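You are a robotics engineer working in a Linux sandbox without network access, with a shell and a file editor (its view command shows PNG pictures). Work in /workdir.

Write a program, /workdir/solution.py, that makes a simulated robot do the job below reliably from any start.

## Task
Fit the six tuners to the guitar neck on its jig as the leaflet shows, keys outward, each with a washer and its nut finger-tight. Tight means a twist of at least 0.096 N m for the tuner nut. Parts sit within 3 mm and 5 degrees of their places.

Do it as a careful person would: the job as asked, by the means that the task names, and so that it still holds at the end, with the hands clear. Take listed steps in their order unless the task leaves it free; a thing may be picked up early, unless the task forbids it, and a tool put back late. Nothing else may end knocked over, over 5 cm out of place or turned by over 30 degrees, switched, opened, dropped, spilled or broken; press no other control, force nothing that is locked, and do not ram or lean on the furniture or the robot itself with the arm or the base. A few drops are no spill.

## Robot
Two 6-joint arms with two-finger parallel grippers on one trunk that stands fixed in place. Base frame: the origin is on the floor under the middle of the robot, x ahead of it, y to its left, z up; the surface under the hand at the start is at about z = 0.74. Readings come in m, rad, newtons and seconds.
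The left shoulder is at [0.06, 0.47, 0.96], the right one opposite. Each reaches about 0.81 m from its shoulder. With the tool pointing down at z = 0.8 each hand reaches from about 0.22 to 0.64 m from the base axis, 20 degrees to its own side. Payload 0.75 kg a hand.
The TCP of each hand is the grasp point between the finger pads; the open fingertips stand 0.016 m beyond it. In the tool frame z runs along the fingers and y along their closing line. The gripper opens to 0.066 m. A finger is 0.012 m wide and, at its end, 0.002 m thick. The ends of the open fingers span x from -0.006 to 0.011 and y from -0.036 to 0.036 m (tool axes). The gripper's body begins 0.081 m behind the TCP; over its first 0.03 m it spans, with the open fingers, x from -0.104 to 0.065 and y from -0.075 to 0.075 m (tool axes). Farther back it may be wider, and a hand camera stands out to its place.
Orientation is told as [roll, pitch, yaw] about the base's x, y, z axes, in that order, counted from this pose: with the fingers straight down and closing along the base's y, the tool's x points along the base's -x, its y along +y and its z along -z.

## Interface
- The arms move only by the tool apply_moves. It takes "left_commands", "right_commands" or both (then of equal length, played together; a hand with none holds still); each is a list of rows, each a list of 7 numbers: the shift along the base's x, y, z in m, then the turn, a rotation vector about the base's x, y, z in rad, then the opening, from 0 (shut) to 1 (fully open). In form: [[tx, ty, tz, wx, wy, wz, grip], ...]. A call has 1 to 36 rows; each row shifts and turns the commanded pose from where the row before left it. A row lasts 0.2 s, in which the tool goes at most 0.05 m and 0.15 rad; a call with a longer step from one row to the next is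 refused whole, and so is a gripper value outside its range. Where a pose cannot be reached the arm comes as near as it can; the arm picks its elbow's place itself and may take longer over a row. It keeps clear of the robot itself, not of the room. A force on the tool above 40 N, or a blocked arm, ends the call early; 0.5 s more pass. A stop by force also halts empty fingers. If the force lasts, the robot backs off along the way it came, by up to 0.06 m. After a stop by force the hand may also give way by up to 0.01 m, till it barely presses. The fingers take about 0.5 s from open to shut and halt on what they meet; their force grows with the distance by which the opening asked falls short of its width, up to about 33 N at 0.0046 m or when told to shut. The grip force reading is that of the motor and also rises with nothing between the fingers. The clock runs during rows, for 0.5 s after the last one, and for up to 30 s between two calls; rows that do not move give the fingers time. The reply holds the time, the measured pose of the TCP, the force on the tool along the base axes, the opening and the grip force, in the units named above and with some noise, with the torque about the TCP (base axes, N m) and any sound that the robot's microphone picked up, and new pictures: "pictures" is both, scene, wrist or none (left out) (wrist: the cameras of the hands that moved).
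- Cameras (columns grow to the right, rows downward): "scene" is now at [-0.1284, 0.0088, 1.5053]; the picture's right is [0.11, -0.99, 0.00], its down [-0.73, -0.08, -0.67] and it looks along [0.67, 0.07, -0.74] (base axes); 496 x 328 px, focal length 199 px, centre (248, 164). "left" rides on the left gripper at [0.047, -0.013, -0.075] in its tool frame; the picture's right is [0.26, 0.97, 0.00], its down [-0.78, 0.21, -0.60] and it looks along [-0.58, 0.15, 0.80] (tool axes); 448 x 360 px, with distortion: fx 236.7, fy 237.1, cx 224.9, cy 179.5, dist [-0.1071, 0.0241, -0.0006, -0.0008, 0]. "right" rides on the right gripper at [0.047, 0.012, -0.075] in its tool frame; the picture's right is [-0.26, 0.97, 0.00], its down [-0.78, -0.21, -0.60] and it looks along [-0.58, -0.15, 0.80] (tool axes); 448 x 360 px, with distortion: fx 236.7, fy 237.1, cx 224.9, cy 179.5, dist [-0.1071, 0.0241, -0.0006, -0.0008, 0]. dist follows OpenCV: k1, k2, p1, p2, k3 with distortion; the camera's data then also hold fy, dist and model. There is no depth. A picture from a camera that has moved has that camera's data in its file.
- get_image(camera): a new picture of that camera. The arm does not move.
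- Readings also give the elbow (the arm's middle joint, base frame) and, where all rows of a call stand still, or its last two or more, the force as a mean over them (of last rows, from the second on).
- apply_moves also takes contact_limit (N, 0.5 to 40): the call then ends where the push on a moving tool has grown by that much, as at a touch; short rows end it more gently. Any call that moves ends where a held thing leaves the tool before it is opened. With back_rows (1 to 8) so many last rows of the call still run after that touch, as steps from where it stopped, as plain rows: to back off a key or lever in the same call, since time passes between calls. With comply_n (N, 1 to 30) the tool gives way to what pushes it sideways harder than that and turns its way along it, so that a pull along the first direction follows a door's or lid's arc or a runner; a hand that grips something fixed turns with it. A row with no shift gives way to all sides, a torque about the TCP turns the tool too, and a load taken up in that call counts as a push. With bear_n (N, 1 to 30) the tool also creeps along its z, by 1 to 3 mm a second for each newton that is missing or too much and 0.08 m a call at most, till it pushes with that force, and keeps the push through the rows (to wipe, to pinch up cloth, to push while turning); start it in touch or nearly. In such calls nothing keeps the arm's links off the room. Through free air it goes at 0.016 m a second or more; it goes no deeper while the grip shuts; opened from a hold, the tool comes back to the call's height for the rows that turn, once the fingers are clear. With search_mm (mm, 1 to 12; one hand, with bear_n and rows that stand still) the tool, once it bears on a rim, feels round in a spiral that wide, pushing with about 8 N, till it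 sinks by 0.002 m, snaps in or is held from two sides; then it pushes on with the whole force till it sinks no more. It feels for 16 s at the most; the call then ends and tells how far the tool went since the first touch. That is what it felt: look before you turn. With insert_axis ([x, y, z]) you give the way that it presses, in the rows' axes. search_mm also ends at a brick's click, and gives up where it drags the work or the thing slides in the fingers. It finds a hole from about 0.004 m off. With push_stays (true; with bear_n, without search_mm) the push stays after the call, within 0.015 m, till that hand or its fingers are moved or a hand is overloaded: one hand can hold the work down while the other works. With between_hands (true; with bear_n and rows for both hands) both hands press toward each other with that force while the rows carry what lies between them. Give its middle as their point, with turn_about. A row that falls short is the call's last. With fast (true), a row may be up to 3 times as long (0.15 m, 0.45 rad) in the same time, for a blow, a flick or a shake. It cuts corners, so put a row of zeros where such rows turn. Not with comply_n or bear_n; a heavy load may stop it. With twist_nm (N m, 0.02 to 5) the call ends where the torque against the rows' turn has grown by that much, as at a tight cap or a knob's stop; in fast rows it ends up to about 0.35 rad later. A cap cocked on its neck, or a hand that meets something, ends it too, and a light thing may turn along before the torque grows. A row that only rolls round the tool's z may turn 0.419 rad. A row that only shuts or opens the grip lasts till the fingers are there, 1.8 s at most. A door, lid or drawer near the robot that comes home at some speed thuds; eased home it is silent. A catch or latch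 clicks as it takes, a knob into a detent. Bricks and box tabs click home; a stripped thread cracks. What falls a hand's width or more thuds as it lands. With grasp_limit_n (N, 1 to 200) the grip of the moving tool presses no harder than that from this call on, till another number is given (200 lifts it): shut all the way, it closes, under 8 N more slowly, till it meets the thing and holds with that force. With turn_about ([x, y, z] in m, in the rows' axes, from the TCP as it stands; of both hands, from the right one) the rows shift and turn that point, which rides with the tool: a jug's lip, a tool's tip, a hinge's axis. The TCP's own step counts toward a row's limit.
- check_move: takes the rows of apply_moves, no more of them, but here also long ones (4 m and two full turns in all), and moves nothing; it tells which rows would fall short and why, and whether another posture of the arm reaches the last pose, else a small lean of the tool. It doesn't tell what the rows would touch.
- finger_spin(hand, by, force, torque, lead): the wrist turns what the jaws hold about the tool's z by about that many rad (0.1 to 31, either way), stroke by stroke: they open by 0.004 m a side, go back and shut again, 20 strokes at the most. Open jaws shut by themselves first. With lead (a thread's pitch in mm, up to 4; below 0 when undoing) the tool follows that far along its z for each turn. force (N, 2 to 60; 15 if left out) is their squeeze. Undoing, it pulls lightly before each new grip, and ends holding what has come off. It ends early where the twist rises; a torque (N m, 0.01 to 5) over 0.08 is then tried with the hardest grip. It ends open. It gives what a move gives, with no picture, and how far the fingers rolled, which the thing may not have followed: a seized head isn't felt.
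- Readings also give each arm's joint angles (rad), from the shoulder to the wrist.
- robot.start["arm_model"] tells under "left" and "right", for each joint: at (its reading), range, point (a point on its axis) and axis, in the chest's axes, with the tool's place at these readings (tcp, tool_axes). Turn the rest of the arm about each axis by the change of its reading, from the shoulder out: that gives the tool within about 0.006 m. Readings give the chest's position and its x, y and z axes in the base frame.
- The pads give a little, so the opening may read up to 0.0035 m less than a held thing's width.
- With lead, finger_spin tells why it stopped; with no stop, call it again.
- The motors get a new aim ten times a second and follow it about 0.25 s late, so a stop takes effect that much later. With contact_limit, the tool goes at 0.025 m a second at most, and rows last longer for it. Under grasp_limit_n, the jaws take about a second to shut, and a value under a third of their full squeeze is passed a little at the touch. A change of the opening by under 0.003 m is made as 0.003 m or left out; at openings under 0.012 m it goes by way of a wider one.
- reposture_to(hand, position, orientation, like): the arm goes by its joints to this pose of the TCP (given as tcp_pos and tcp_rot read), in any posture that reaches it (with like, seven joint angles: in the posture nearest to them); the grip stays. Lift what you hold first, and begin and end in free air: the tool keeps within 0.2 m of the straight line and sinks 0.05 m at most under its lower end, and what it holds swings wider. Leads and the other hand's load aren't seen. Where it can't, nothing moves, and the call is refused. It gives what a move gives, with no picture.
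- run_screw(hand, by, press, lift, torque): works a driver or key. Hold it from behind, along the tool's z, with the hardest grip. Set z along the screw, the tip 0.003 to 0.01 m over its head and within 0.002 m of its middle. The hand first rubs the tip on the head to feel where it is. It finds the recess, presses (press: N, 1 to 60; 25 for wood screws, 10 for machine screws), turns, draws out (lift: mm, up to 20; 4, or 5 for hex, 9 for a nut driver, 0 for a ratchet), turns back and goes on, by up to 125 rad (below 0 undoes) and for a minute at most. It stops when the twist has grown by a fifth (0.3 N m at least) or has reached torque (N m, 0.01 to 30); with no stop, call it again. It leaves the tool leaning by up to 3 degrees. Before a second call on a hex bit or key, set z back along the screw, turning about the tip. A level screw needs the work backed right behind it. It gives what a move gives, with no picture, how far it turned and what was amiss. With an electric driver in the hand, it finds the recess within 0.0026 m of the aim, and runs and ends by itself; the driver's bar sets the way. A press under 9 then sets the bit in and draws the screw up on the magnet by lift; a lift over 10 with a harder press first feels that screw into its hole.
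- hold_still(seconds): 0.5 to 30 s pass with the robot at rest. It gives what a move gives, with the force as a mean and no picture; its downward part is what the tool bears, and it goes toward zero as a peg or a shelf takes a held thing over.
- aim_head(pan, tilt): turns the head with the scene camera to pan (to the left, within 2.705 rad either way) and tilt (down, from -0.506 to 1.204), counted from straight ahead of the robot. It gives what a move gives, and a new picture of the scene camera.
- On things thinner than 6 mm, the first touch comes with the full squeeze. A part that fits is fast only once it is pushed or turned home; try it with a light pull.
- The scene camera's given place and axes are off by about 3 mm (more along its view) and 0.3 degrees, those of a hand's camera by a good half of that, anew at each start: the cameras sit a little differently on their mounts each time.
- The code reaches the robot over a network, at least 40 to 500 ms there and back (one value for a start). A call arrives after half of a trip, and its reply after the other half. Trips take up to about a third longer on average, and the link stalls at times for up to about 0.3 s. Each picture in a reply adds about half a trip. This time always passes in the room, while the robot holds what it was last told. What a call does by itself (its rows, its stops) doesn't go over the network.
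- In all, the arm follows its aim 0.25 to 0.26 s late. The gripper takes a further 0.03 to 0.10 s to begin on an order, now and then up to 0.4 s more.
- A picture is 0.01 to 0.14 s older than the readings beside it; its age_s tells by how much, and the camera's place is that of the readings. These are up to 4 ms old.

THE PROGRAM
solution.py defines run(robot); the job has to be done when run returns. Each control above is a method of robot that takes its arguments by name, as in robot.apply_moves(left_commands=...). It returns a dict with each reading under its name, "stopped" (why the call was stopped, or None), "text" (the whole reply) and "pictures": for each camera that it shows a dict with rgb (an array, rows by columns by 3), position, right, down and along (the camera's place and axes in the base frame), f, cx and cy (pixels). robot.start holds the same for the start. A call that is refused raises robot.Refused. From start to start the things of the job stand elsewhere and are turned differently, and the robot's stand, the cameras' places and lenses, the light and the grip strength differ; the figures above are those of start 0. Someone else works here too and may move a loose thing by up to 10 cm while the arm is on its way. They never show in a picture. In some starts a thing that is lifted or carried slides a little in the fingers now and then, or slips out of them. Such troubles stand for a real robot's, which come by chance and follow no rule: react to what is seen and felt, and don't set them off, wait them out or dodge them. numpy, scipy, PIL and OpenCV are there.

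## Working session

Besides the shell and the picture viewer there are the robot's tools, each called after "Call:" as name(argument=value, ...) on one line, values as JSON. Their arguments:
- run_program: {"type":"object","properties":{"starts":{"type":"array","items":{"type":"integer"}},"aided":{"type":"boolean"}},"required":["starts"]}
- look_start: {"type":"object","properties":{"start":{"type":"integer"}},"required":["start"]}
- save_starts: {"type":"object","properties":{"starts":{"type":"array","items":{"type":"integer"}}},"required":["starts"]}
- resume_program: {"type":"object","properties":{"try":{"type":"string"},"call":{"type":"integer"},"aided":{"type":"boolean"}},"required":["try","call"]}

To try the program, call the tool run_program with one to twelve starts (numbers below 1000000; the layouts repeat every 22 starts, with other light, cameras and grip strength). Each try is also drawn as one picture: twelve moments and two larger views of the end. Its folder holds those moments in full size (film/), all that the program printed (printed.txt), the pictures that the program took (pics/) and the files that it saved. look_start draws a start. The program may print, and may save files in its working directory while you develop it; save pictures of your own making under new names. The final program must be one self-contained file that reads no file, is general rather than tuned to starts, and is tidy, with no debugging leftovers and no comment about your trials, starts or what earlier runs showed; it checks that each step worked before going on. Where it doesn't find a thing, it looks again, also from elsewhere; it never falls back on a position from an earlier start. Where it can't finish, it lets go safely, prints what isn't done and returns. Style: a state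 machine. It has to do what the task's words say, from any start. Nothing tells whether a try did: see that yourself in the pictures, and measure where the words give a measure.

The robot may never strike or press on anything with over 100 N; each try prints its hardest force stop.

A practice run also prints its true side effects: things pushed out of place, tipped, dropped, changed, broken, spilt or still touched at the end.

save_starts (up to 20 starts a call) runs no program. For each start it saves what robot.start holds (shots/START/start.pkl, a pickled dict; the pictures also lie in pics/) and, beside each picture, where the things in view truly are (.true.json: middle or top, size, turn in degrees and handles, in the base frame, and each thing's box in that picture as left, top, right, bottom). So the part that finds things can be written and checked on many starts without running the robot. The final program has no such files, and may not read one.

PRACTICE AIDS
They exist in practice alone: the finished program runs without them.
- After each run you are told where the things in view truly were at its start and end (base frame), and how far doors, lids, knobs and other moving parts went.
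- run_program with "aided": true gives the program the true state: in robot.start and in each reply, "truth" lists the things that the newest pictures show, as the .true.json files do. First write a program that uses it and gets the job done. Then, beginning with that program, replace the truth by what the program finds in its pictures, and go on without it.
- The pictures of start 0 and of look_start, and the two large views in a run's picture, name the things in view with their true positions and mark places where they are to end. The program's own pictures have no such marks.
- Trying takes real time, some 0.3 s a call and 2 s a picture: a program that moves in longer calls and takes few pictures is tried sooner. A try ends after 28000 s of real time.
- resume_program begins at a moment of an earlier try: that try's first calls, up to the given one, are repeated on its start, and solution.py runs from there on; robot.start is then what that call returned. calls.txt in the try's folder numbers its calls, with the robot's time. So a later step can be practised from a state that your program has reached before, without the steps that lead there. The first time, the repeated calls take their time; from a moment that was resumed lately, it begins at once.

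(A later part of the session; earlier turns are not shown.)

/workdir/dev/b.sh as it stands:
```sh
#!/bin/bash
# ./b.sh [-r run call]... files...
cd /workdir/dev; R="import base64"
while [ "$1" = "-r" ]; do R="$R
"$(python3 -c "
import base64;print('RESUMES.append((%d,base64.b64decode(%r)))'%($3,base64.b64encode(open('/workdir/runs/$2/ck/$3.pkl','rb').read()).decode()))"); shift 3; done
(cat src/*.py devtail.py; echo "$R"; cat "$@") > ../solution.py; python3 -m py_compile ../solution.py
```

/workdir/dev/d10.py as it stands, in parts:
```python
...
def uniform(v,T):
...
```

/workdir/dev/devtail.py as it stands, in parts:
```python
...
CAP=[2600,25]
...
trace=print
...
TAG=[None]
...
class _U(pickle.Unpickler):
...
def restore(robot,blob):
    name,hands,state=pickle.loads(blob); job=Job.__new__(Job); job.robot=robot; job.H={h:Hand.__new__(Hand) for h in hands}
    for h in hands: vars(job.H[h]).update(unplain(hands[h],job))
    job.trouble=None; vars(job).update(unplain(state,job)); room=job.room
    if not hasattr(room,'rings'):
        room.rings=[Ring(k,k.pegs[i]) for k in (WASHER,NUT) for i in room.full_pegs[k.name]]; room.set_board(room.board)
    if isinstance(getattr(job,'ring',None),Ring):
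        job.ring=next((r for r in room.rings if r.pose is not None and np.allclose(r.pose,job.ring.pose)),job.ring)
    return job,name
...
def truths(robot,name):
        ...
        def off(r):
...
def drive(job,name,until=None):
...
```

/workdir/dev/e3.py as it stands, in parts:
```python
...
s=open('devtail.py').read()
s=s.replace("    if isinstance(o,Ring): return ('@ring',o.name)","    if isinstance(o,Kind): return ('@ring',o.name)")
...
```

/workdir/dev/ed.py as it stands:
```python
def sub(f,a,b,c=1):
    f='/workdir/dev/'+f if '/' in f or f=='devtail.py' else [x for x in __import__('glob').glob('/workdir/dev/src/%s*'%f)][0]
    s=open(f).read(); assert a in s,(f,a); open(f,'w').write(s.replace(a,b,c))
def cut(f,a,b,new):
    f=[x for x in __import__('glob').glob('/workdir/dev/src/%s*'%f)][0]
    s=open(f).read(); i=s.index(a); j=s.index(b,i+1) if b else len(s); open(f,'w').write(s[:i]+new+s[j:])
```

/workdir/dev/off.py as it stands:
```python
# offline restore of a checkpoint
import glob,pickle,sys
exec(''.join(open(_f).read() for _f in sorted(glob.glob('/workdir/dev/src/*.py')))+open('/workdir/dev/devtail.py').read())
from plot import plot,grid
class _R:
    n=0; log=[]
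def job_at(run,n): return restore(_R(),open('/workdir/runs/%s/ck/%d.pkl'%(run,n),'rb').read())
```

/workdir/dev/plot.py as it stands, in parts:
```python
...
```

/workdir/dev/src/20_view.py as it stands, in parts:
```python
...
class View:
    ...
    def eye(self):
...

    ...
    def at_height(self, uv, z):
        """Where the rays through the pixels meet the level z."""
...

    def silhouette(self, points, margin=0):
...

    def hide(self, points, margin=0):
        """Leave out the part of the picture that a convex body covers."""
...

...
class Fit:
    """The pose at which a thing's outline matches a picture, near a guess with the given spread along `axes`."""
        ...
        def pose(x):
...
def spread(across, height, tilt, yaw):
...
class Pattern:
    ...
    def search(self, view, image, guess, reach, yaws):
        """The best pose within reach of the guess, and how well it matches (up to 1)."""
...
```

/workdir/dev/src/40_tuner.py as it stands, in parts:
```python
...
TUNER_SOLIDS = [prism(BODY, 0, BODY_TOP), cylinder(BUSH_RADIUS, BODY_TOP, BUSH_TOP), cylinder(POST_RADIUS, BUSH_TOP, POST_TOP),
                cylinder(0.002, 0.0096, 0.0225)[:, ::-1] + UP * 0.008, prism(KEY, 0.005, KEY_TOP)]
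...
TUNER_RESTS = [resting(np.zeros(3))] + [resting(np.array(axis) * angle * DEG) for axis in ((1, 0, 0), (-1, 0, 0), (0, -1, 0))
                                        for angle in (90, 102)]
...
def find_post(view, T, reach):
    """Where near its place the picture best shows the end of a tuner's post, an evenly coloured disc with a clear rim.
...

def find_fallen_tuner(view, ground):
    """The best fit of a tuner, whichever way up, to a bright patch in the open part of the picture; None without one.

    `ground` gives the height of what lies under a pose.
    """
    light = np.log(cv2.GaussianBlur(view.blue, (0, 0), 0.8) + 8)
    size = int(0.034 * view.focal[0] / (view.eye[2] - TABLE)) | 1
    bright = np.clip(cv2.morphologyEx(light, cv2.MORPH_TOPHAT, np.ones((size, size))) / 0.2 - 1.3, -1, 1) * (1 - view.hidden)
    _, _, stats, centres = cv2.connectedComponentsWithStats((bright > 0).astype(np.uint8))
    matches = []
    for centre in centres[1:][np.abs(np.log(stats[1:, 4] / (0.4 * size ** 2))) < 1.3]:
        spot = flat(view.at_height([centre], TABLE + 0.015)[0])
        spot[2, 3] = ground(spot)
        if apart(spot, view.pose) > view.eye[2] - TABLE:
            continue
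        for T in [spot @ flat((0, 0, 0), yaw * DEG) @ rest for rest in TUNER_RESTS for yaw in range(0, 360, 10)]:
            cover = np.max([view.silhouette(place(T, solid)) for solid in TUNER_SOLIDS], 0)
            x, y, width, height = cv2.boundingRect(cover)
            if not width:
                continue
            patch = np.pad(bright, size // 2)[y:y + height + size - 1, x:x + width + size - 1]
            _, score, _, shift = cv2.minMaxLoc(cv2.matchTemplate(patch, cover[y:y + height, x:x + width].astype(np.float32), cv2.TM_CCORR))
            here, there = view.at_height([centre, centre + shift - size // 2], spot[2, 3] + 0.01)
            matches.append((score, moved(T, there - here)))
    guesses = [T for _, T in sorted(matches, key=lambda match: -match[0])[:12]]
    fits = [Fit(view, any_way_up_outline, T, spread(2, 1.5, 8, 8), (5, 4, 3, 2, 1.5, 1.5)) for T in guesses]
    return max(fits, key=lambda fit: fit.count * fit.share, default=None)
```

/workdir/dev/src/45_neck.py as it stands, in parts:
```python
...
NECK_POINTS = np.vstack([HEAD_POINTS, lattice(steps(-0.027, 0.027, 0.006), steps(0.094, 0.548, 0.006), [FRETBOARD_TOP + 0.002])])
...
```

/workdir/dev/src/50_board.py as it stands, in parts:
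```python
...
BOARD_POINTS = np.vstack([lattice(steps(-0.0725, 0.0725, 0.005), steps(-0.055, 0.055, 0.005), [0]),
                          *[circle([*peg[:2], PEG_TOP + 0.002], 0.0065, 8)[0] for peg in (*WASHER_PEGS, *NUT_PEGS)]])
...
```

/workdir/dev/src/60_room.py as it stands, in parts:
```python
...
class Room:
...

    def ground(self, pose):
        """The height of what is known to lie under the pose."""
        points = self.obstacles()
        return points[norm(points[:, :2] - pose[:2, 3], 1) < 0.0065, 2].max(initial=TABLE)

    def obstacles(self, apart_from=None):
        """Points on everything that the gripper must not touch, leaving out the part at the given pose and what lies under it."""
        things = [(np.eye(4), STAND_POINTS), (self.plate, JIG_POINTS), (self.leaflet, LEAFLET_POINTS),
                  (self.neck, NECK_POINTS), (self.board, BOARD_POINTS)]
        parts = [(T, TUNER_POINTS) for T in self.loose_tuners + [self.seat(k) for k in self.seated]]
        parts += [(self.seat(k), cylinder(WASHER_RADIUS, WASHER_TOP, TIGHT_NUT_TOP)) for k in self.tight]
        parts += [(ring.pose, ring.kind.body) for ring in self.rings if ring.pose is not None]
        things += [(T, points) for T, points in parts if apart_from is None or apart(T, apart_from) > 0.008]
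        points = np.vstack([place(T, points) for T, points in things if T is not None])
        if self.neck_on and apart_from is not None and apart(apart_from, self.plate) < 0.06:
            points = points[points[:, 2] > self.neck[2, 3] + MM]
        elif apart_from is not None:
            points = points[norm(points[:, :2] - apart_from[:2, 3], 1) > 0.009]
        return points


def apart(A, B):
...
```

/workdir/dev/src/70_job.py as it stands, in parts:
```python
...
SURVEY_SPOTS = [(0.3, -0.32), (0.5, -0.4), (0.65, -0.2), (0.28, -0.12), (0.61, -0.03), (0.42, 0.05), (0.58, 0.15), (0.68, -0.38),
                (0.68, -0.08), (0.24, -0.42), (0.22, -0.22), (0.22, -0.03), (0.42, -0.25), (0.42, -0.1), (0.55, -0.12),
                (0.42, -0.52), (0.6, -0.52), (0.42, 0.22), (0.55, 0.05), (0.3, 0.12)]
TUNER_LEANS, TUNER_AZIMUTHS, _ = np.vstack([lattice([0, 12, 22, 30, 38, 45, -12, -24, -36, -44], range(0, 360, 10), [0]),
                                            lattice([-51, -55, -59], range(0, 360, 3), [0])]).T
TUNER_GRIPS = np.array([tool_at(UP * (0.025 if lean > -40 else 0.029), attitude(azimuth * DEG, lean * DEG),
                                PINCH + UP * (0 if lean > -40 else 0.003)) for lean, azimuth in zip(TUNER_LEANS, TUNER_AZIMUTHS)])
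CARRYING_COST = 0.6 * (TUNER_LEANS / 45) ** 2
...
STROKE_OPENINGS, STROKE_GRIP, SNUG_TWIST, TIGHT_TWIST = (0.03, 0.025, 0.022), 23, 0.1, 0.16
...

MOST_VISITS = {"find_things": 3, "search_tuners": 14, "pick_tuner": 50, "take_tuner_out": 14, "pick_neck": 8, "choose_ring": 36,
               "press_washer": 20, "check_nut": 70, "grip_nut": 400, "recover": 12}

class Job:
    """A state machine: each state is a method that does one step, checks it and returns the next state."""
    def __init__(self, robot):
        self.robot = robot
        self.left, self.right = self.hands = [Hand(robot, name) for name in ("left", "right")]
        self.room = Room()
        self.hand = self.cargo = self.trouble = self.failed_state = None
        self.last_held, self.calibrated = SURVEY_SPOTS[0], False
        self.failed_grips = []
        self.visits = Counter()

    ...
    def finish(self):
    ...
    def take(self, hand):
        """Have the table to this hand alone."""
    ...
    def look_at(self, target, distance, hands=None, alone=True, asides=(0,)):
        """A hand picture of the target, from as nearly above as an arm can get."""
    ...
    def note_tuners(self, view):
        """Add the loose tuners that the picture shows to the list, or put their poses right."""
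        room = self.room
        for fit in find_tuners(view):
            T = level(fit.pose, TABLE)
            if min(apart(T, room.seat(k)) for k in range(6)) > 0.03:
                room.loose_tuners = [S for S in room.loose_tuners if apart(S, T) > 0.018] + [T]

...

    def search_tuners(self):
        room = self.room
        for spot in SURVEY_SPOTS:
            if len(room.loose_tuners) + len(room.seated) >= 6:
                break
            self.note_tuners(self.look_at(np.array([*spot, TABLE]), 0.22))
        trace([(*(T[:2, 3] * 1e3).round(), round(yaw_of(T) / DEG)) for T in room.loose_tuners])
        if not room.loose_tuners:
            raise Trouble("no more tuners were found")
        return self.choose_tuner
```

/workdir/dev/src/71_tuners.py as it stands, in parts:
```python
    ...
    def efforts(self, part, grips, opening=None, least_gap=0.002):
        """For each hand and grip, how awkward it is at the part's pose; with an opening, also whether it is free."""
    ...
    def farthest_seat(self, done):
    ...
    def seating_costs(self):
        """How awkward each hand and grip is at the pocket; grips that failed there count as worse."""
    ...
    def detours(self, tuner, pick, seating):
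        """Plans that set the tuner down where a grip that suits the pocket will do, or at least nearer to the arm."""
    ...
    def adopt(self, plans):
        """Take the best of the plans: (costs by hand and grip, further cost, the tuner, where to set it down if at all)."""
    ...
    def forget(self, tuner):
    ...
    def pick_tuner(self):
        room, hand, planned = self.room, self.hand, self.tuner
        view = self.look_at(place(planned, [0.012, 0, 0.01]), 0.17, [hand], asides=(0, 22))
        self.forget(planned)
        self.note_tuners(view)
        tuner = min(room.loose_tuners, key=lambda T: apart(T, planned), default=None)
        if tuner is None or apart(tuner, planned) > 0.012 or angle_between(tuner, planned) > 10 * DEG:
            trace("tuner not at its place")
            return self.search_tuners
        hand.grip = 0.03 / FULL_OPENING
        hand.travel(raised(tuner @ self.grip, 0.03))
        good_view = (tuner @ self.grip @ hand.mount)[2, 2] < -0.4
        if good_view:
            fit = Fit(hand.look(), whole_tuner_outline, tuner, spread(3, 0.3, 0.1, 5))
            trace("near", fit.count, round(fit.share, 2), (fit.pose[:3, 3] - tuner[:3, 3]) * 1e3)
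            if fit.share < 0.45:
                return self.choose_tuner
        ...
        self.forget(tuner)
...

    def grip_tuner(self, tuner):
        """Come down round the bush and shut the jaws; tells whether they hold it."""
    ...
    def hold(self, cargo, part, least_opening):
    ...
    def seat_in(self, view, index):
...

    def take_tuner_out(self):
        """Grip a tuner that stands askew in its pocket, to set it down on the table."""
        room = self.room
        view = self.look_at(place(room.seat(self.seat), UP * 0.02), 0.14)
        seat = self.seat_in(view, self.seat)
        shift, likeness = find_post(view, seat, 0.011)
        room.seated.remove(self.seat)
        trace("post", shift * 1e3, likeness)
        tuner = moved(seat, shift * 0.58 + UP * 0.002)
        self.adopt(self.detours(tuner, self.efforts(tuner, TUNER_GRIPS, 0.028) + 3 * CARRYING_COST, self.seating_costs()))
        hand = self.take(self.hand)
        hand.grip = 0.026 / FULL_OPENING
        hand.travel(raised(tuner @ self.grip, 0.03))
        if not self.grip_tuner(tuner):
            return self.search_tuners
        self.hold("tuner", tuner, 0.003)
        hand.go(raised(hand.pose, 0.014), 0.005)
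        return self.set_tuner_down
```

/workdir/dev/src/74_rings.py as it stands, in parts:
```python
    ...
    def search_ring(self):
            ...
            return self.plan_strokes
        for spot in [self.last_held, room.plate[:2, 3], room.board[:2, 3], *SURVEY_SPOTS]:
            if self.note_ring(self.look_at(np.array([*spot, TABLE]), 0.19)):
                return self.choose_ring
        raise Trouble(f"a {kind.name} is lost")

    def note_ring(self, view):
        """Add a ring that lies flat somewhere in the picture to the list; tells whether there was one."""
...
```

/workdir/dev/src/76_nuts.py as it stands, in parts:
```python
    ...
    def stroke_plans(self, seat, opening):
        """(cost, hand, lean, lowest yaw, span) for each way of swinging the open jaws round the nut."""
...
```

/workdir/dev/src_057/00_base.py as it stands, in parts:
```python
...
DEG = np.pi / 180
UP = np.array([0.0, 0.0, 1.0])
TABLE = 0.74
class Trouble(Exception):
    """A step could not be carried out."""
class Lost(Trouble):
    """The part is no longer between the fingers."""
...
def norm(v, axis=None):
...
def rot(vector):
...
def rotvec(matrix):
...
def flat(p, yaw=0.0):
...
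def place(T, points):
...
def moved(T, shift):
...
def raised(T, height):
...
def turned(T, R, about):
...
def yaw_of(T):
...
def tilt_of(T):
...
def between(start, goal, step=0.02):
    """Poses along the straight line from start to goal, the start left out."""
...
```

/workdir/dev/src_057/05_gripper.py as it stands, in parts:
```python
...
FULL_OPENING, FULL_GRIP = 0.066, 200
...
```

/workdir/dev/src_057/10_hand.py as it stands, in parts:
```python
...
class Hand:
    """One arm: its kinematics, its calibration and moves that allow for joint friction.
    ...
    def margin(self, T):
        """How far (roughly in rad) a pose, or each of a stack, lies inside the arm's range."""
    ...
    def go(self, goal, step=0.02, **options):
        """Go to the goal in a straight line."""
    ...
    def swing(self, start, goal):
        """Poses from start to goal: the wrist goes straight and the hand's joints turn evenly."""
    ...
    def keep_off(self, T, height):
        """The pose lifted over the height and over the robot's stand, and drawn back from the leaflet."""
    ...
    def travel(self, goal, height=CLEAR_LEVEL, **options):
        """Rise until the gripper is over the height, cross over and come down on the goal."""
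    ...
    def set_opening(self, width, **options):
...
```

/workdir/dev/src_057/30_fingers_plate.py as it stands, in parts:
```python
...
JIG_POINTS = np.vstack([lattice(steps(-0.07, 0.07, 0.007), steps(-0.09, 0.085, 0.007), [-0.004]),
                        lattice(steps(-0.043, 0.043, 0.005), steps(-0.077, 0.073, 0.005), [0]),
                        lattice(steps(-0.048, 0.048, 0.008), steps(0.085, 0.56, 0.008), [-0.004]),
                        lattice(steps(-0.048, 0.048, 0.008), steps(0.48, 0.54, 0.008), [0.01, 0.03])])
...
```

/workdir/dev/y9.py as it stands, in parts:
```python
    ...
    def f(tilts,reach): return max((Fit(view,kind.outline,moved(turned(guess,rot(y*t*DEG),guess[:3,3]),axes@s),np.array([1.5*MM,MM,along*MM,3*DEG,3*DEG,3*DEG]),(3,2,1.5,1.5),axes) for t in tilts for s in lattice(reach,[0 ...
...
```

View /workdir/v/a.png

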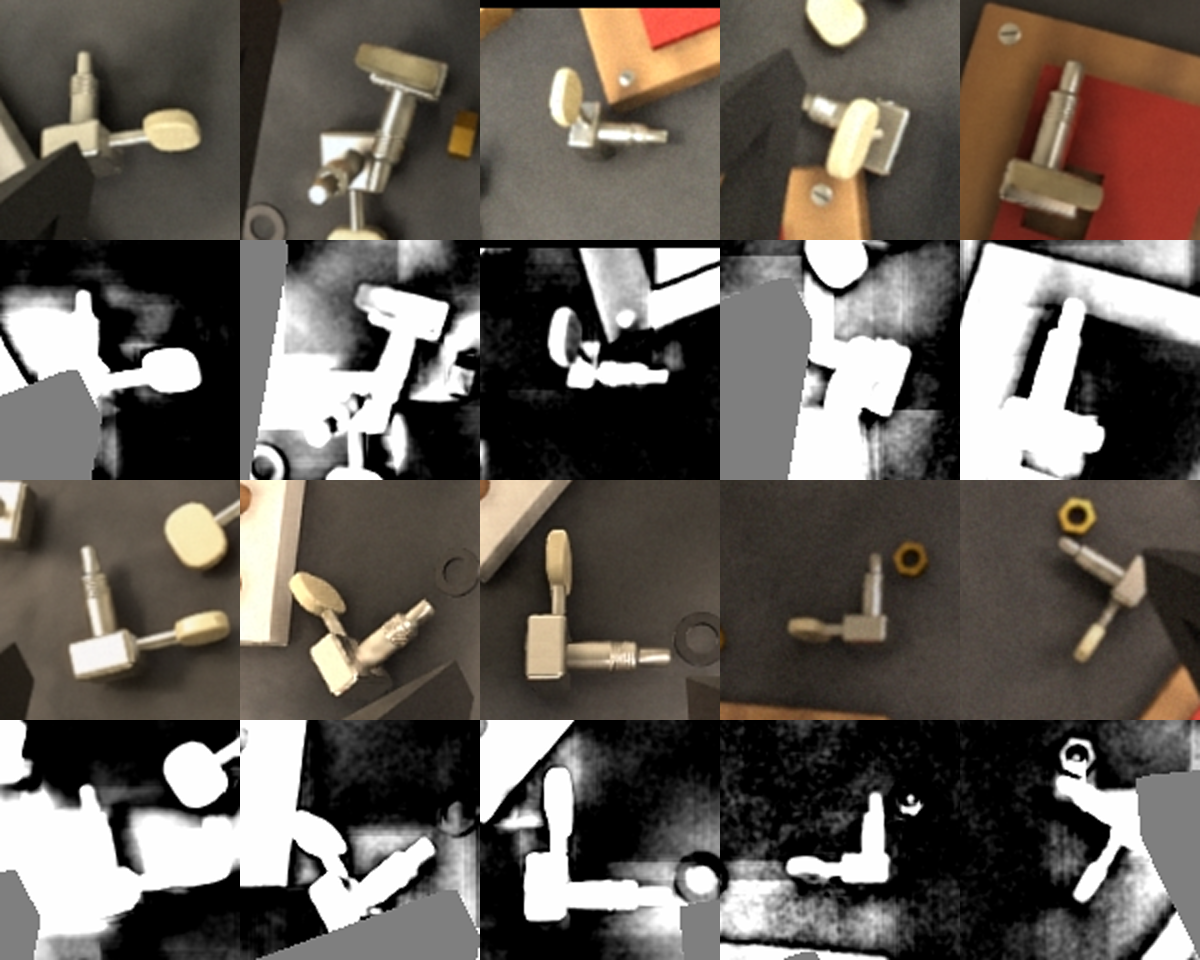

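```bash
cd /workdir/dev; cat > e13.py <<'EOF'
from ed import *
cut('40','def find_fallen_tuner',None,'''def find_fallen_tuner(view, ground):
    """The best fit of a tuner, whichever way up, to a bright patch in the open part of the picture; None without one.

    `ground` gives the height of what lies under a pose.
    """
    half = int(0.016 * view.focal[0] / (view.eye[2] - TABLE))
    table = np.median(view.blue[view.hidden == 0])
    around_it = cv2.medianBlur(np.where(view.hidden, table, view.blue).astype(np.uint8), 6 * half + 1)
    bright = np.clip(np.log((view.blue + 8) / (np.maximum(around_it, 0.8 * table) + 8)) / 0.15 - 1.5, -1, 1).astype(np.float32)
    bright[view.hidden > 0] = 0
    mass = cv2.GaussianBlur(np.maximum(bright, 0) * (view.hidden == 0), (0, 0), 0.7 * half)
    peaks = np.argwhere((mass == cv2.dilate(mass, np.ones((2 * half + 1,) * 2))) & (mass > 0.12) & (mass < 0.75))[:, ::-1]
    bright, fits = np.pad(bright, half), []
    for peak in peaks:
        spot = flat(view.at_height([peak], TABLE + 0.015)[0])
        spot[2, 3] = ground(spot)
        if apart(spot, view.pose) > view.eye[2] - TABLE:
            continue
        matches = []
        for T in [spot @ flat((0, 0, 0), yaw * DEG) @ rest for rest in TUNER_RESTS for yaw in range(0, 360, 10)]:
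            cover = np.max([view.silhouette(place(T, solid)) for solid in TUNER_SOLIDS], 0)
            halo = cv2.dilate(cover, np.ones((7, 7)))
            x, y, width, height = cv2.boundingRect(halo)
            if width:
                shape = (1.6 * cover - 0.6 * halo)[y:y + height, x:x + width].astype(np.float32)
                scores = cv2.matchTemplate(bright[y:y + height + 2 * half, x:x + width + 2 * half], shape, cv2.TM_CCORR)
                _, score, _, shift = cv2.minMaxLoc(scores)
                here, there = view.at_height([peak, peak + shift - half], spot[2, 3] + 0.01)
                matches.append((score, moved(T, there - here)))
        fits += [Fit(view, any_way_up_outline, T, spread(2, 1.5, 8, 8), (5, 4, 3, 2, 1.5, 1.5))
                 for _, T in sorted(matches, key=lambda match: -match[0])[:8]]
    return max(fits, key=lambda fit: fit.count * fit.share, default=None)


''')
EOF
python3 e13.py; time python3 y11.py 2>&1 | tail -60
```

```text
0 435 tilt 105 102 92 0.71 [-1.14 -0.96 -2.98] 2.5s
0 433 tilt 105 102 96 0.74 [-1.07  0.21 -3.64] 1.6s
0 401 tilt 77 88 47 0.54 [-4.18 -0.15 -3.95] 2.9s
0 399 tilt 77 84 57 0.46 [-15.15   7.2  -17.43] 5.6s
15 459 tilt 6 4 72 0.7 [-0.95  0.1  -1.87] 4.0s
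15 457 tilt 6 3 74 0.8 [-2.18  1.36 -1.59] 3.7s
15 440 tilt 6 5 94 0.75 [-1.97  0.37 -2.84] 2.9s
15 438 tilt 6 5 100 0.85 [-1.81  1.77 -1.98] 5.2s
17 334 tilt 90 91 77 0.59 [-1.21  2.16 -1.49] 0.9s
17 305 tilt 90 84 61 0.73 [0.81 0.43 2.14] 5.4s
17 303 tilt 90 85 66 0.69 [0.38 0.42 1.95] 4.5s
2 361 tilt 0 7 104 0.87 [-2.87  1.93 -2.23] 6.6s
2 359 tilt 0 8 107 0.81 [-2.72  3.98 -2.46] 5.5s
4 512 tilt 90 94 66 0.43 [ 19.75   1.75 -14.67] 2.8s
4 510 tilt 90 89 67 0.57 [ 4.62 -0.39  0.05] 3.4s
4 473 tilt 90 82 61 0.36 [2.02 2.58 0.88] 0.9s
4 471 tilt 90 90 95 0.57 [ 0.77  0.63 -1.87] 2.2s
6 501 tilt 0 87 50 0.31 [11.68 14.2  -8.51] 3.8s
6 499 tilt 0 8 57 0.46 [-1.65  0.3   1.09] 1.7s
6 463 tilt 90 93 77 0.64 [ 1.04  0.54 -2.67] 3.8s
6 461 tilt 90 94 63 0.78 [ 3.22  0.76 -3.07] 1.7s
6 444 tilt 90 92 86 0.55 [ 0.55  0.5  -2.37] 1.6s
6 442 tilt 90 92 83 0.58 [ 1.14  0.95 -2.24] 0.8s
9 249 tilt 18 4 69 0.48 [3.23 0.33 3.44] 1.8s
9 247 tilt 18 3 91 0.66 [ 2.43 -0.07  1.05] 4.4s
9 247 tilt 90 87 101 0.62 [ 0.51 -1.97 -1.43] 3.9s
9 232 tilt 90 86 67 0.43 [-0.21  1.28 -0.45] 4.4s
9 230 tilt 90 90 71 0.47 [-0.04  0.55  0.44] 4.0s
9 216 tilt 90 91 63 0.58 [-1.46 -0.26 -1.39] 2.1s
9 214 tilt 90 90 90 0.71 [-1.51 -0.69 -0.72] 4.9s
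real	1m42.757s
user	1m40.261s
sys	0m0.875s
```

View /workdir/v/a.png

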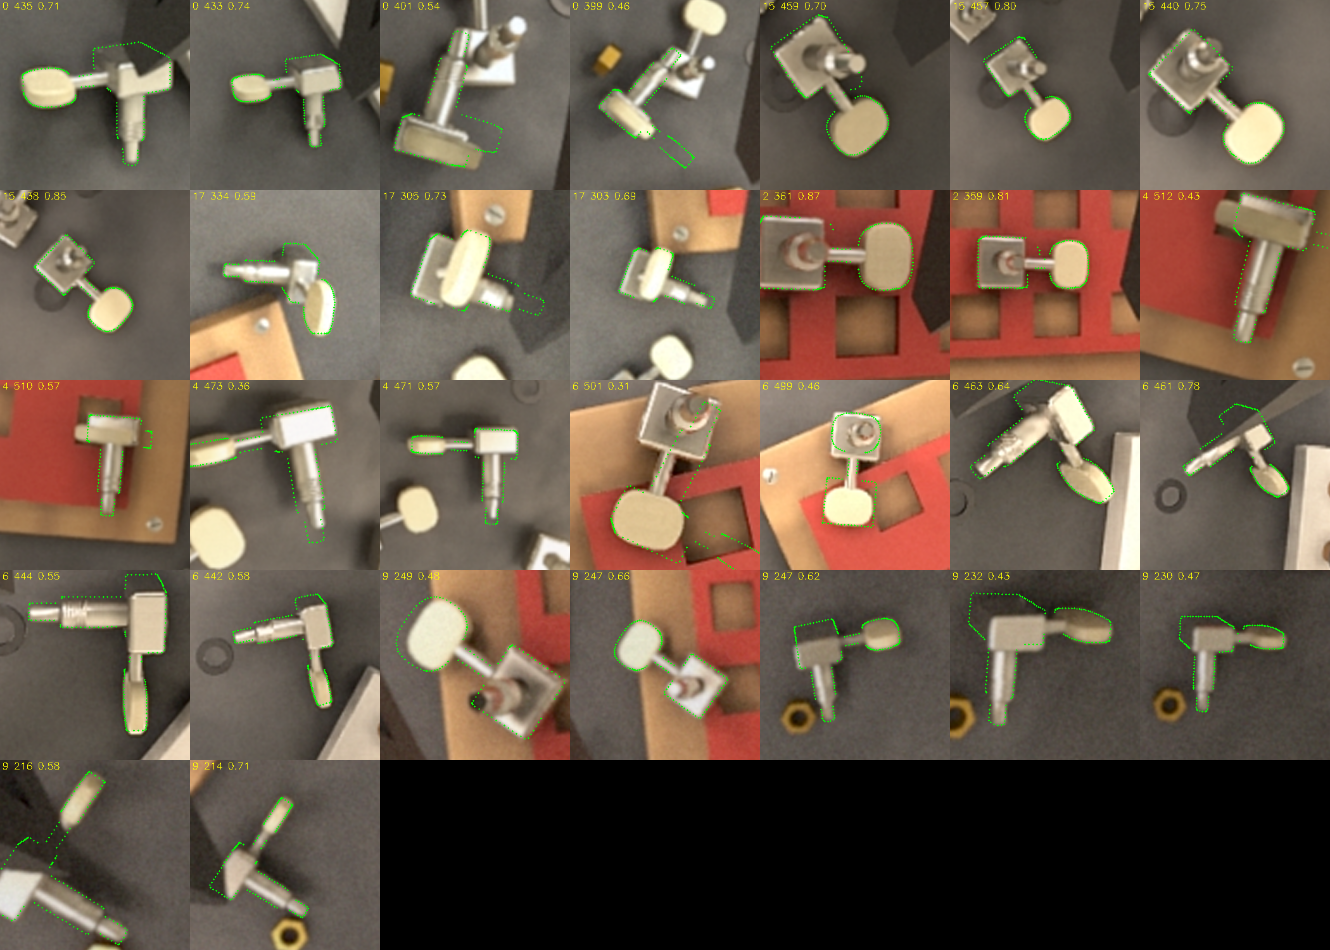

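```bash
cd /workdir/dev; cat > e14.py <<'EOF'
from ed import *
sub('40','''    """The best fit of a tuner, whichever way up, to a bright patch in the open part of the picture; None without one.
''','''    """The pose of a tuner, whichever way up, that matches a bright patch in the open part of the picture; None without one.
''')
sub('40','''    return max(fits, key=lambda fit: fit.count * fit.share, default=None)''','''    fit = max(fits, key=lambda fit: fit.count * fit.share, default=None)
    trace("fallen", fit and (fit.count, round(fit.share, 2), fit.pose[:3, 3] * 1e3, round(tilt_of(fit.pose) / DEG)))
    return fit.pose if fit and fit.count * fit.share > 26 else None''')
sub('60','''    def ground(self, pose):''','''    def tuners(self):
        return self.loose_tuners + [self.seat(k) for k in self.seated]

    def ground(self, pose):''')
sub('60','for T in self.loose_tuners + [self.seat(k) for k in self.seated]]','for T in self.tuners()]')
sub('70','''            if min(apart(T, room.seat(k)) for k in range(6)) > 0.03:
''','''            if norm(place(room.plate, JIG_POINTS)[:, :2] - T[:2, 3], 1).min() > 0.007:
''')
cut('70','    def search_tuners(self):',None,'''    def search_spots(self, *first):
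        """Places to look at; after a search that found nothing they are shifted."""
        shift = 0.04 * np.array([(0, 0), (1, -1), (-1, 1)][self.visits["look_again"] % 3])
        return [np.array([*spot + shift, TABLE]) for spot in (*first, *SURVEY_SPOTS)]

    def look_again(self):
        return self.next_step

    def search_tuners(self):
        """Find the tuners that stand on the table; when one has gone missing, also one that fell."""
        room = self.room
        missing = self.visits["search_tuners"] > 1
        for spot in self.search_spots(self.last_held, room.plate[:2, 3]) if missing else self.search_spots():
            if len(room.tuners()) >= 6:
                break
            view = self.look_at(spot, 0.22)
            self.note_tuners(view)
            rough = self.stray_tuner(view) if missing else None
            if rough is not None:
                view = self.look_at(place(rough, [0.008, 0, 0.015]), 0.2)
                self.note_tuners(view)
                self.tuner = self.stray_tuner(view)
                if self.tuner is not None:
                    return self.fetch_tuner
        trace([(*(T[:2, 3] * 1e3).round(), round(yaw_of(T) / DEG)) for T in room.loose_tuners])
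        if not room.loose_tuners:
            self.trouble = "a tuner is lost"
            return self.look_again
        return self.choose_tuner

    def stray_tuner(self, view):
        """The pose of a tuner in the picture that is neither in a pocket nor upright on the table; None without one."""
        room = self.room
        if len(room.tuners()) >= 6:
            return None
        for points in [place(T, solid) for T in room.tuners() for solid in TUNER_SOLIDS]:
            view.hide(points, 4)
        for points in place(room.board, BOARD_POINTS), place(room.neck, NECK_POINTS):
            view.hide(points, 4)
        return find_fallen_tuner(view, room.ground)
''')
sub('70','''MOST_VISITS = {"find_things": 3, "search_tuners": 14, "pick_tuner": 50, "take_tuner_out": 14, "pick_neck": 8, "choose_ring": 36,
               "press_washer": 20, "check_nut": 70, "grip_nut": 400, "recover": 12}''','''MOST_VISITS = {"find_things": 3, "search_tuners": 20, "pick_tuner": 50, "fetch_tuner": 14, "pick_neck": 8, "choose_ring": 40,
               "press_washer": 20, "check_nut": 70, "grip_nut": 400, "look_again": 2, "recover": 12}''')
cut('71','    def take_tuner_out(self):',None,'''    def take_tuner_out(self):
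        """See where a tuner stands askew in its pocket."""
        room = self.room
        view = self.look_at(place(room.seat(self.seat), UP * 0.02), 0.14)
        seat = self.seat_in(view, self.seat)
        shift, likeness = find_post(view, seat, 0.011)
        room.seated.remove(self.seat)
        trace("post", shift * 1e3, likeness)
        self.tuner, self.last_held = moved(seat, shift * 0.58 + UP * 0.002), seat[:2, 3]
        return self.fetch_tuner if likeness > 0.25 else self.search_tuners

    def fetch_tuner(self):
        """Grip a tuner that stands askew or has fallen over, to set it upright on the table."""
        tuner, self.seat = self.tuner, self.farthest_seat(self.room.seated)
        target = raised(tuner, max(TABLE + 0.0105 - place(tuner, UP * 0.029)[2], 0))
        picks = self.efforts(target, TUNER_GRIPS, 0.026) + 3 * CARRYING_COST
        self.adopt(self.detours(target, picks, self.seating_costs()))
        hand = self.take(self.hand)
        hand.grip = 0.024 / FULL_OPENING
        hand.travel(raised(target @ self.grip, 0.03))
        if not self.grip_tuner(target):
            return self.search_tuners
        self.hold("tuner", tuner, 0.003)
        hand.go(raised(hand.pose, 0.014), 0.005)
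        return self.set_tuner_down

''')
sub('71','''        self.forget(planned)
        self.note_tuners(view)''','''        self.forget(planned)
        self.last_held = planned[:2, 3]
        self.note_tuners(view)''')
sub('74','''        for spot in [self.last_held, room.plate[:2, 3], room.board[:2, 3], *SURVEY_SPOTS]:
            if self.note_ring(self.look_at(np.array([*spot, TABLE]), 0.19)):
                return self.choose_ring
        raise Trouble(f"a {kind.name} is lost")''','''        for spot in self.search_spots(self.last_held, room.plate[:2, 3], room.board[:2, 3]):
            if self.note_ring(self.look_at(spot, 0.19)):
                return self.choose_ring
        self.trouble = f"a {kind.name} is lost"
        return self.look_again''')
sub('70','self.last_held, self.calibrated = SURVEY_SPOTS[0], False','self.last_held, self.calibrated = np.array(SURVEY_SPOTS[0]), False')
sub('70','''[np.array([*spot + shift, TABLE])''','''[np.r_[shift + spot, TABLE]''')
sub('devtail.py',"    if not hasattr(room,'rings'):","    vars(room).setdefault('tuners_checked',True); vars(job).setdefault('stroke_opening',0.03)\n    if not hasattr(room,'rings'):")
EOF
python3 e14.py; grep -h "^post " ../runs/05[137]*/out.txt | cut -c1-60 | head -30
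cat > y14.py <<'EOF'
import re,glob,sys,numpy as np
for d in sorted(glob.glob('/workdir/runs/%s*'%sys.argv[1])):
    L=open(d+'/out.txt').read().split('\n'); out=[]; cur=None
    for l in L:
        if l.startswith('== place_ring'): cur=None
        m=re.search(r'turned (-?\d+) .*op (\S+) (\S+) \[\((\S+), (\S+)\)\] ?(RESISTED)? ?(trial)?',l)
        if m:
            if cur is None: cur=[]; out.append(cur)
            cur.append((float(m[1]),float(m[2]),float(m[3]),float(m[4]),float(m[5]),bool(m[6]),bool(m[7])))
    print(d[-7:],[(int(sum(x[0] for x in c)),[int(x[4]) for x in c[-3:]],c[-1][2]) for c in out])
EOF
python3 y14.py 057
```

```text
post [-5.75 -2.99 -0.  ] 0.8409646153450012
post [-2.75 -2.24 -0.  ] 1.077406883239746
post [ -4.94 -10.03  -0.  ] 0.5054121017456055
post [  4.06 -10.98  -0.  ] 0.6175368428230286
post [-4.73  9.51  0.  ] 1.1633585691452026
start22 [(2232, [31, -96, -96], -0.1), (2207, [-54, -83, -85], 0.3), (2234, [-83, -125, -126], -0.07)]
start23 [(2245, [-101, -126, -127], 0.27), (2219, [131, 83, 82], 0.27), (2228, [-50, -104, -106], -0.12), (2211, [35, -31, -32], -0.09), (2227, [-49, -56, -56], 0.11)]
start24 []
start25 [(2194, [-19, -134, -135], 0.04), (2199, [-107, -122, -123], 0.24), (2221, [-25, -93, -94], 0.3)]
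start27 [(2220, [-120, 173, 171], -0.09), (2189, [-169, 172, 163], 0.37), (2242, [-19, -107, -108], 0.36), (2192, [110, 85, 79], -0.01), (2, [120], 0.01), (2234, [130, 60, 39], -0.05)]
start28 [(2226, [35, -41, -43], 0.37), (2200, [35, 11, 2], -0.03), (2217, [-142, -142, -142], -0.04), (2197, [41, 12, 9], -0.02), (2193, [-19, -45, -48], -0.06)]
start31 [(2278, [116, -9, -9], 0.05), (2188, [76, 59, 57], -0.05), (2233, [-119, 177, 176], 0.04), (2223, [131, 51, 49], 0.29), (2214, [171, 98, 98], -0.01), (2229, [131, 10, -84], 0.24)]
start32 [(2195, [-29, -52, -52], -0.05), (2202, [-34, -56, -58], 0.21), (2248, [-70, -71, -72], 0.27), (2192, [-79, -108, -112], -0.23), (2224, [-29, -72, -72], -0.05), (2197, [-79, -105, -115], 0.35)]
start34 [(2332, [41, 166, 166], -0.02), (2240, [-24, -115, -116], -0.06), (2766, [71, 51, 50], 0.24), (2238, [-47, -57, -58], 0.26), (2250, [-101, -101, -101], 0.01), (2190, [101, -19, -47], -0.01)]
start35 []
start37 []
start38 [(2202, [-80, -160, -163], 0.27), (2211, [-50, -99, -108], 0.22), (2212, [-110, -153, -154], 0.12), (2211, [-78, -95, -96], -0.09), (2197, [10, -41, -43], 0.24)]
```

```bash
cd /workdir/dev; for s in 31 27 34; do echo "#### $s"; grep -v "posts\|^== \|^top" ../runs/057_start$s/out.txt | tail -8 | cut -c1-190; done; echo; grep -c "== plan_strokes" ../runs/057_start{23,28,38}/out.txt
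```

```text
#### 31
     turned 120 [-0.12 -0.44 -2.01] op 13.1 0.13 [(0.784, -109.0)]  
     turned 120 [ 0.76 -0.85 -0.39] op 13.3 0.1 [(0.783, 131.0)]  
     turned 120 [ 0.35 -0.82 -0.11] op 13.1 0.07 [(0.783, 10.0)]  
     turned 120 [-2.95  0.96 -0.76] op 15.0 0.24 [(0.783, -84.0)] RESISTED 
nut 53 0.83 [-0.09  0.15 34.14] 28 expected 34.0 []
   [1436] apply_moves stopped: stopped in row 4 (right hand): the torque grew by the amount asked; the commanded pose is now the measured one
     turned 5 [ 0.8  -0.25  1.54] op 13.3 0.03 [] RESISTED trial
nut 59 0.89 [-0.12 -0.3  34.28] 2 expected 34.0 [([0.468, -0.046, 0.783], 0)]
#### 27
     turned 119 [-1.32  1.28  1.68] op 13.2 0.17 [(0.783, 130.0)]  
     turned 90 [0.05 0.6  0.1 ] op 14.9 0.28 [(0.783, 60.0)] RESISTED 
nut 58 0.89 [-0.34 -0.04 34.32] 20 expected 34.0 []
     turned 27 [1.43 0.32 1.93] op 13.9 0.37 [] RESISTED trial
nut 51 0.8 [-0.03 -0.18 34.55] 9 expected 33.9 [([0.468, -0.046, 0.783], 0)]
   [1399] apply_moves stopped: stopped in row 3 (right hand): the torque grew by the amount asked; the commanded pose is now the measured one
     turned 5 [ 1.31 -0.24  0.75] op 13.5 -0.05 [(0.783, 39.0)] RESISTED trial
nut 55 0.85 [ 0.15 -0.03 34.38] 3 expected 33.9 [([0.468, -0.046, 0.783], 0)]
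#### 34
     turned 121 [2.83 3.19 0.85] op 13.3 0.11 [(0.783, 101.0)]  
     turned 120 [ 2.92  2.89 -2.47] op 13.0 0.15 [(0.783, -19.0)]  
   [1809] apply_moves stopped: stopped in row 4 (left hand): the torque grew by the amount asked; the commanded pose is now the measured one
     turned 29 [ 0.53 -0.1  -0.48] op 13.3 -0.01 [(0.783, -47.0)] RESISTED 
nut 61 0.94 [-0.31  0.12 34.44] 3 expected 34.1 []
   [1820] apply_moves stopped: stopped in row 6 (left hand): the torque grew by the amount asked; the commanded pose is now the measured one
     turned 12 [-0.05  0.65  0.36] op 13.3 -0.03 [] RESISTED trial
nut 58 0.89 [-0.21  0.25 33.68] 3 expected 34.1 []

../runs/057_start23/out.txt:6
../runs/057_start28/out.txt:6
../runs/057_start38/out.txt:6
```

```bash
cd /workdir/dev; cat > x6.py <<'EOF'
CAP[0]=1700
@dev
def run(job,name):
    drive(job,name,'choose_tuner')
    room,robot=job.room,job.robot; rng=np.random.default_rng(int(room.plate[0,3]*1e6)); left=[2,1]
    carry,go=job.carry,job.left.go
    def dropping_carry(goal,height):
        hand=job.hand
        if job.cargo=='tuner' and left[0] and TAG[0]=='seat_tuner':
            left[0]-=1
            P=[hand.keep_off(T,height) for T in hand.swing(hand.pose,goal)]; T=P[int(len(P)*rng.uniform(0.1,0.8))]
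            for _ in range(20):
                S=turned(T,rot(np.r_[rng.normal(size=2),0]*0.4),T[:3,3])
                if hand.margin(hand.keep_off(S,height))>0.02: T=hand.keep_off(S,height); break
            hand.travel(T,height); hand.set_opening(0.03); print('DROPPED tuner at',T[:3,3]*1e3); raise Lost('dropped')
        return carry(goal,height)
    def dropping_go(goal,step=0.02,**k):
        if job.cargo=='neck' and left[1] and step==0.015:
            left[1]-=1; P=between(job.left.pose,goal,0.01); f=min(rng.uniform(0.3,1.4),0.999)
            go(P[int(len(P)*f)],step); job.left.set_opening(0.066); print('DROPPED neck at',round(f,2)); raise Lost('dropped')
        return go(goal,step,**k)
    Job.carry=lambda s,g,h: dropping_carry(g,h) if s is job and not getattr(Job,'inner',0) else None
    _go=Hand.go
    go=lambda g,s=0.02,**k:_go(job.left,g,s,**k)
    Hand.go=lambda s,g,step=0.02,**k: dropping_go(g,step,**k) if s is job.left else _go(s,g,step,**k)
    _fetch,_pick=Job.fetch_tuner,Job.pick_neck
    def fetch_tuner(s):
        print('STRAY',place(s.tuner,[0.0147,0,0.0217])*1e3,round(tilt_of(s.tuner)/DEG),[(t['centre'],t['tilt']) for t in truths(robot,'tuner') if apart(flat(t['centre']),s.tuner)<0.05]); return _fetch(s)
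    def pick_neck(s):
        print('NECK',s.room.neck[:3,3]*1e3,rotvec(s.room.neck[:3,:3])/DEG,[(t['centre'],t['tilt'],t['yaw']) for t in truths(robot,'guitar neck')],[t['tilt'] for t in truths(robot,'tuner')]); return _pick(s)
    Job.fetch_tuner,Job.pick_neck=fetch_tuner,pick_neck
    drive(job,'choose_tuner','choose_ring')
    job.finish()
EOF
./b.sh x6.py; python3 - <<'EOF'
exec(open('/workdir/dev/off.py').read())
import time
job,n=job_at('057_start22',1249); print(n)
seat=job.room.seat(job.seat)
for o in STROKE_OPENINGS:
    P=job.stroke_plans(seat,o); print(o,len(P),P and [round(float(x),2) if not isinstance(x,Hand) else x.name for x in min(P,key=lambda p:p[0])])
# fetch plans for lying tuners
job,n=job_at('057_start24',min(int(f.split('/')[-1][:-4]) for f in glob.glob('/workdir/runs/057_start24/ck/*') if int(f.split('/')[-1][:-4])>50)); print(n)
job.seat=0; T0=job.room.loose_tuners.pop(); trace=lambda *a:None
for r in (1,2,3,5):
  out=[]
  for yaw in range(0,360,60):
    tuner=flat(T0[:3,3],yaw*DEG)@TUNER_RESTS[r]; t0=time.time()
    target = raised(tuner, max(TABLE + 0.0105 - place(tuner, UP * 0.029)[2], 0))
    picks = job.efforts(target, TUNER_GRIPS, 0.026) + 3 * CARRYING_COST
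    try:
        job.adopt(job.detours(target, picks, job.seating_costs())); k=[i for i,G in enumerate(TUNER_GRIPS) if np.array_equal(G,job.grip)][0]; out.append((np.isfinite(picks).sum(),TUNER_LEANS[k],TUNER_AZIMUTHS[k]))
    except Trouble as e: out.append((np.isfinite(picks).sum(),None))
  print(r,T0[:2,3],out,round(time.time()-t0,1))
EOF
```

```text
recover
0.03 0 []
0.025 2 [1.39, 'right', -0.49, 0.0, 1.22]
0.022 2 [1.39, 'right', -0.49, 0.0, 1.22]
slide_tuner
1 [ 0.39 -0.16] [(15, -51, 270), (10, -55, 270), (8, -59, 270), (16, -51, 270), (18, -51, 270), (2, -55, 276)] 2.2
2 [ 0.39 -0.16] [(6, 45, 90), (1, 45, 90), (0, None), (5, -59, 267), (10, 45, 90), (0, None)] 2.3
3 [ 0.39 -0.16] [(20, -51, 90), (15, -51, 90), (0, None), (15, -51, 90), (9, -55, 90), (6, -59, 90)] 2.2
5 [ 0.39 -0.16] [(15, -51, 180), (2, -55, 174), (15, -51, 180), (9, -55, 183), (6, -59, 180), (13, -51, 177)] 2.1
```

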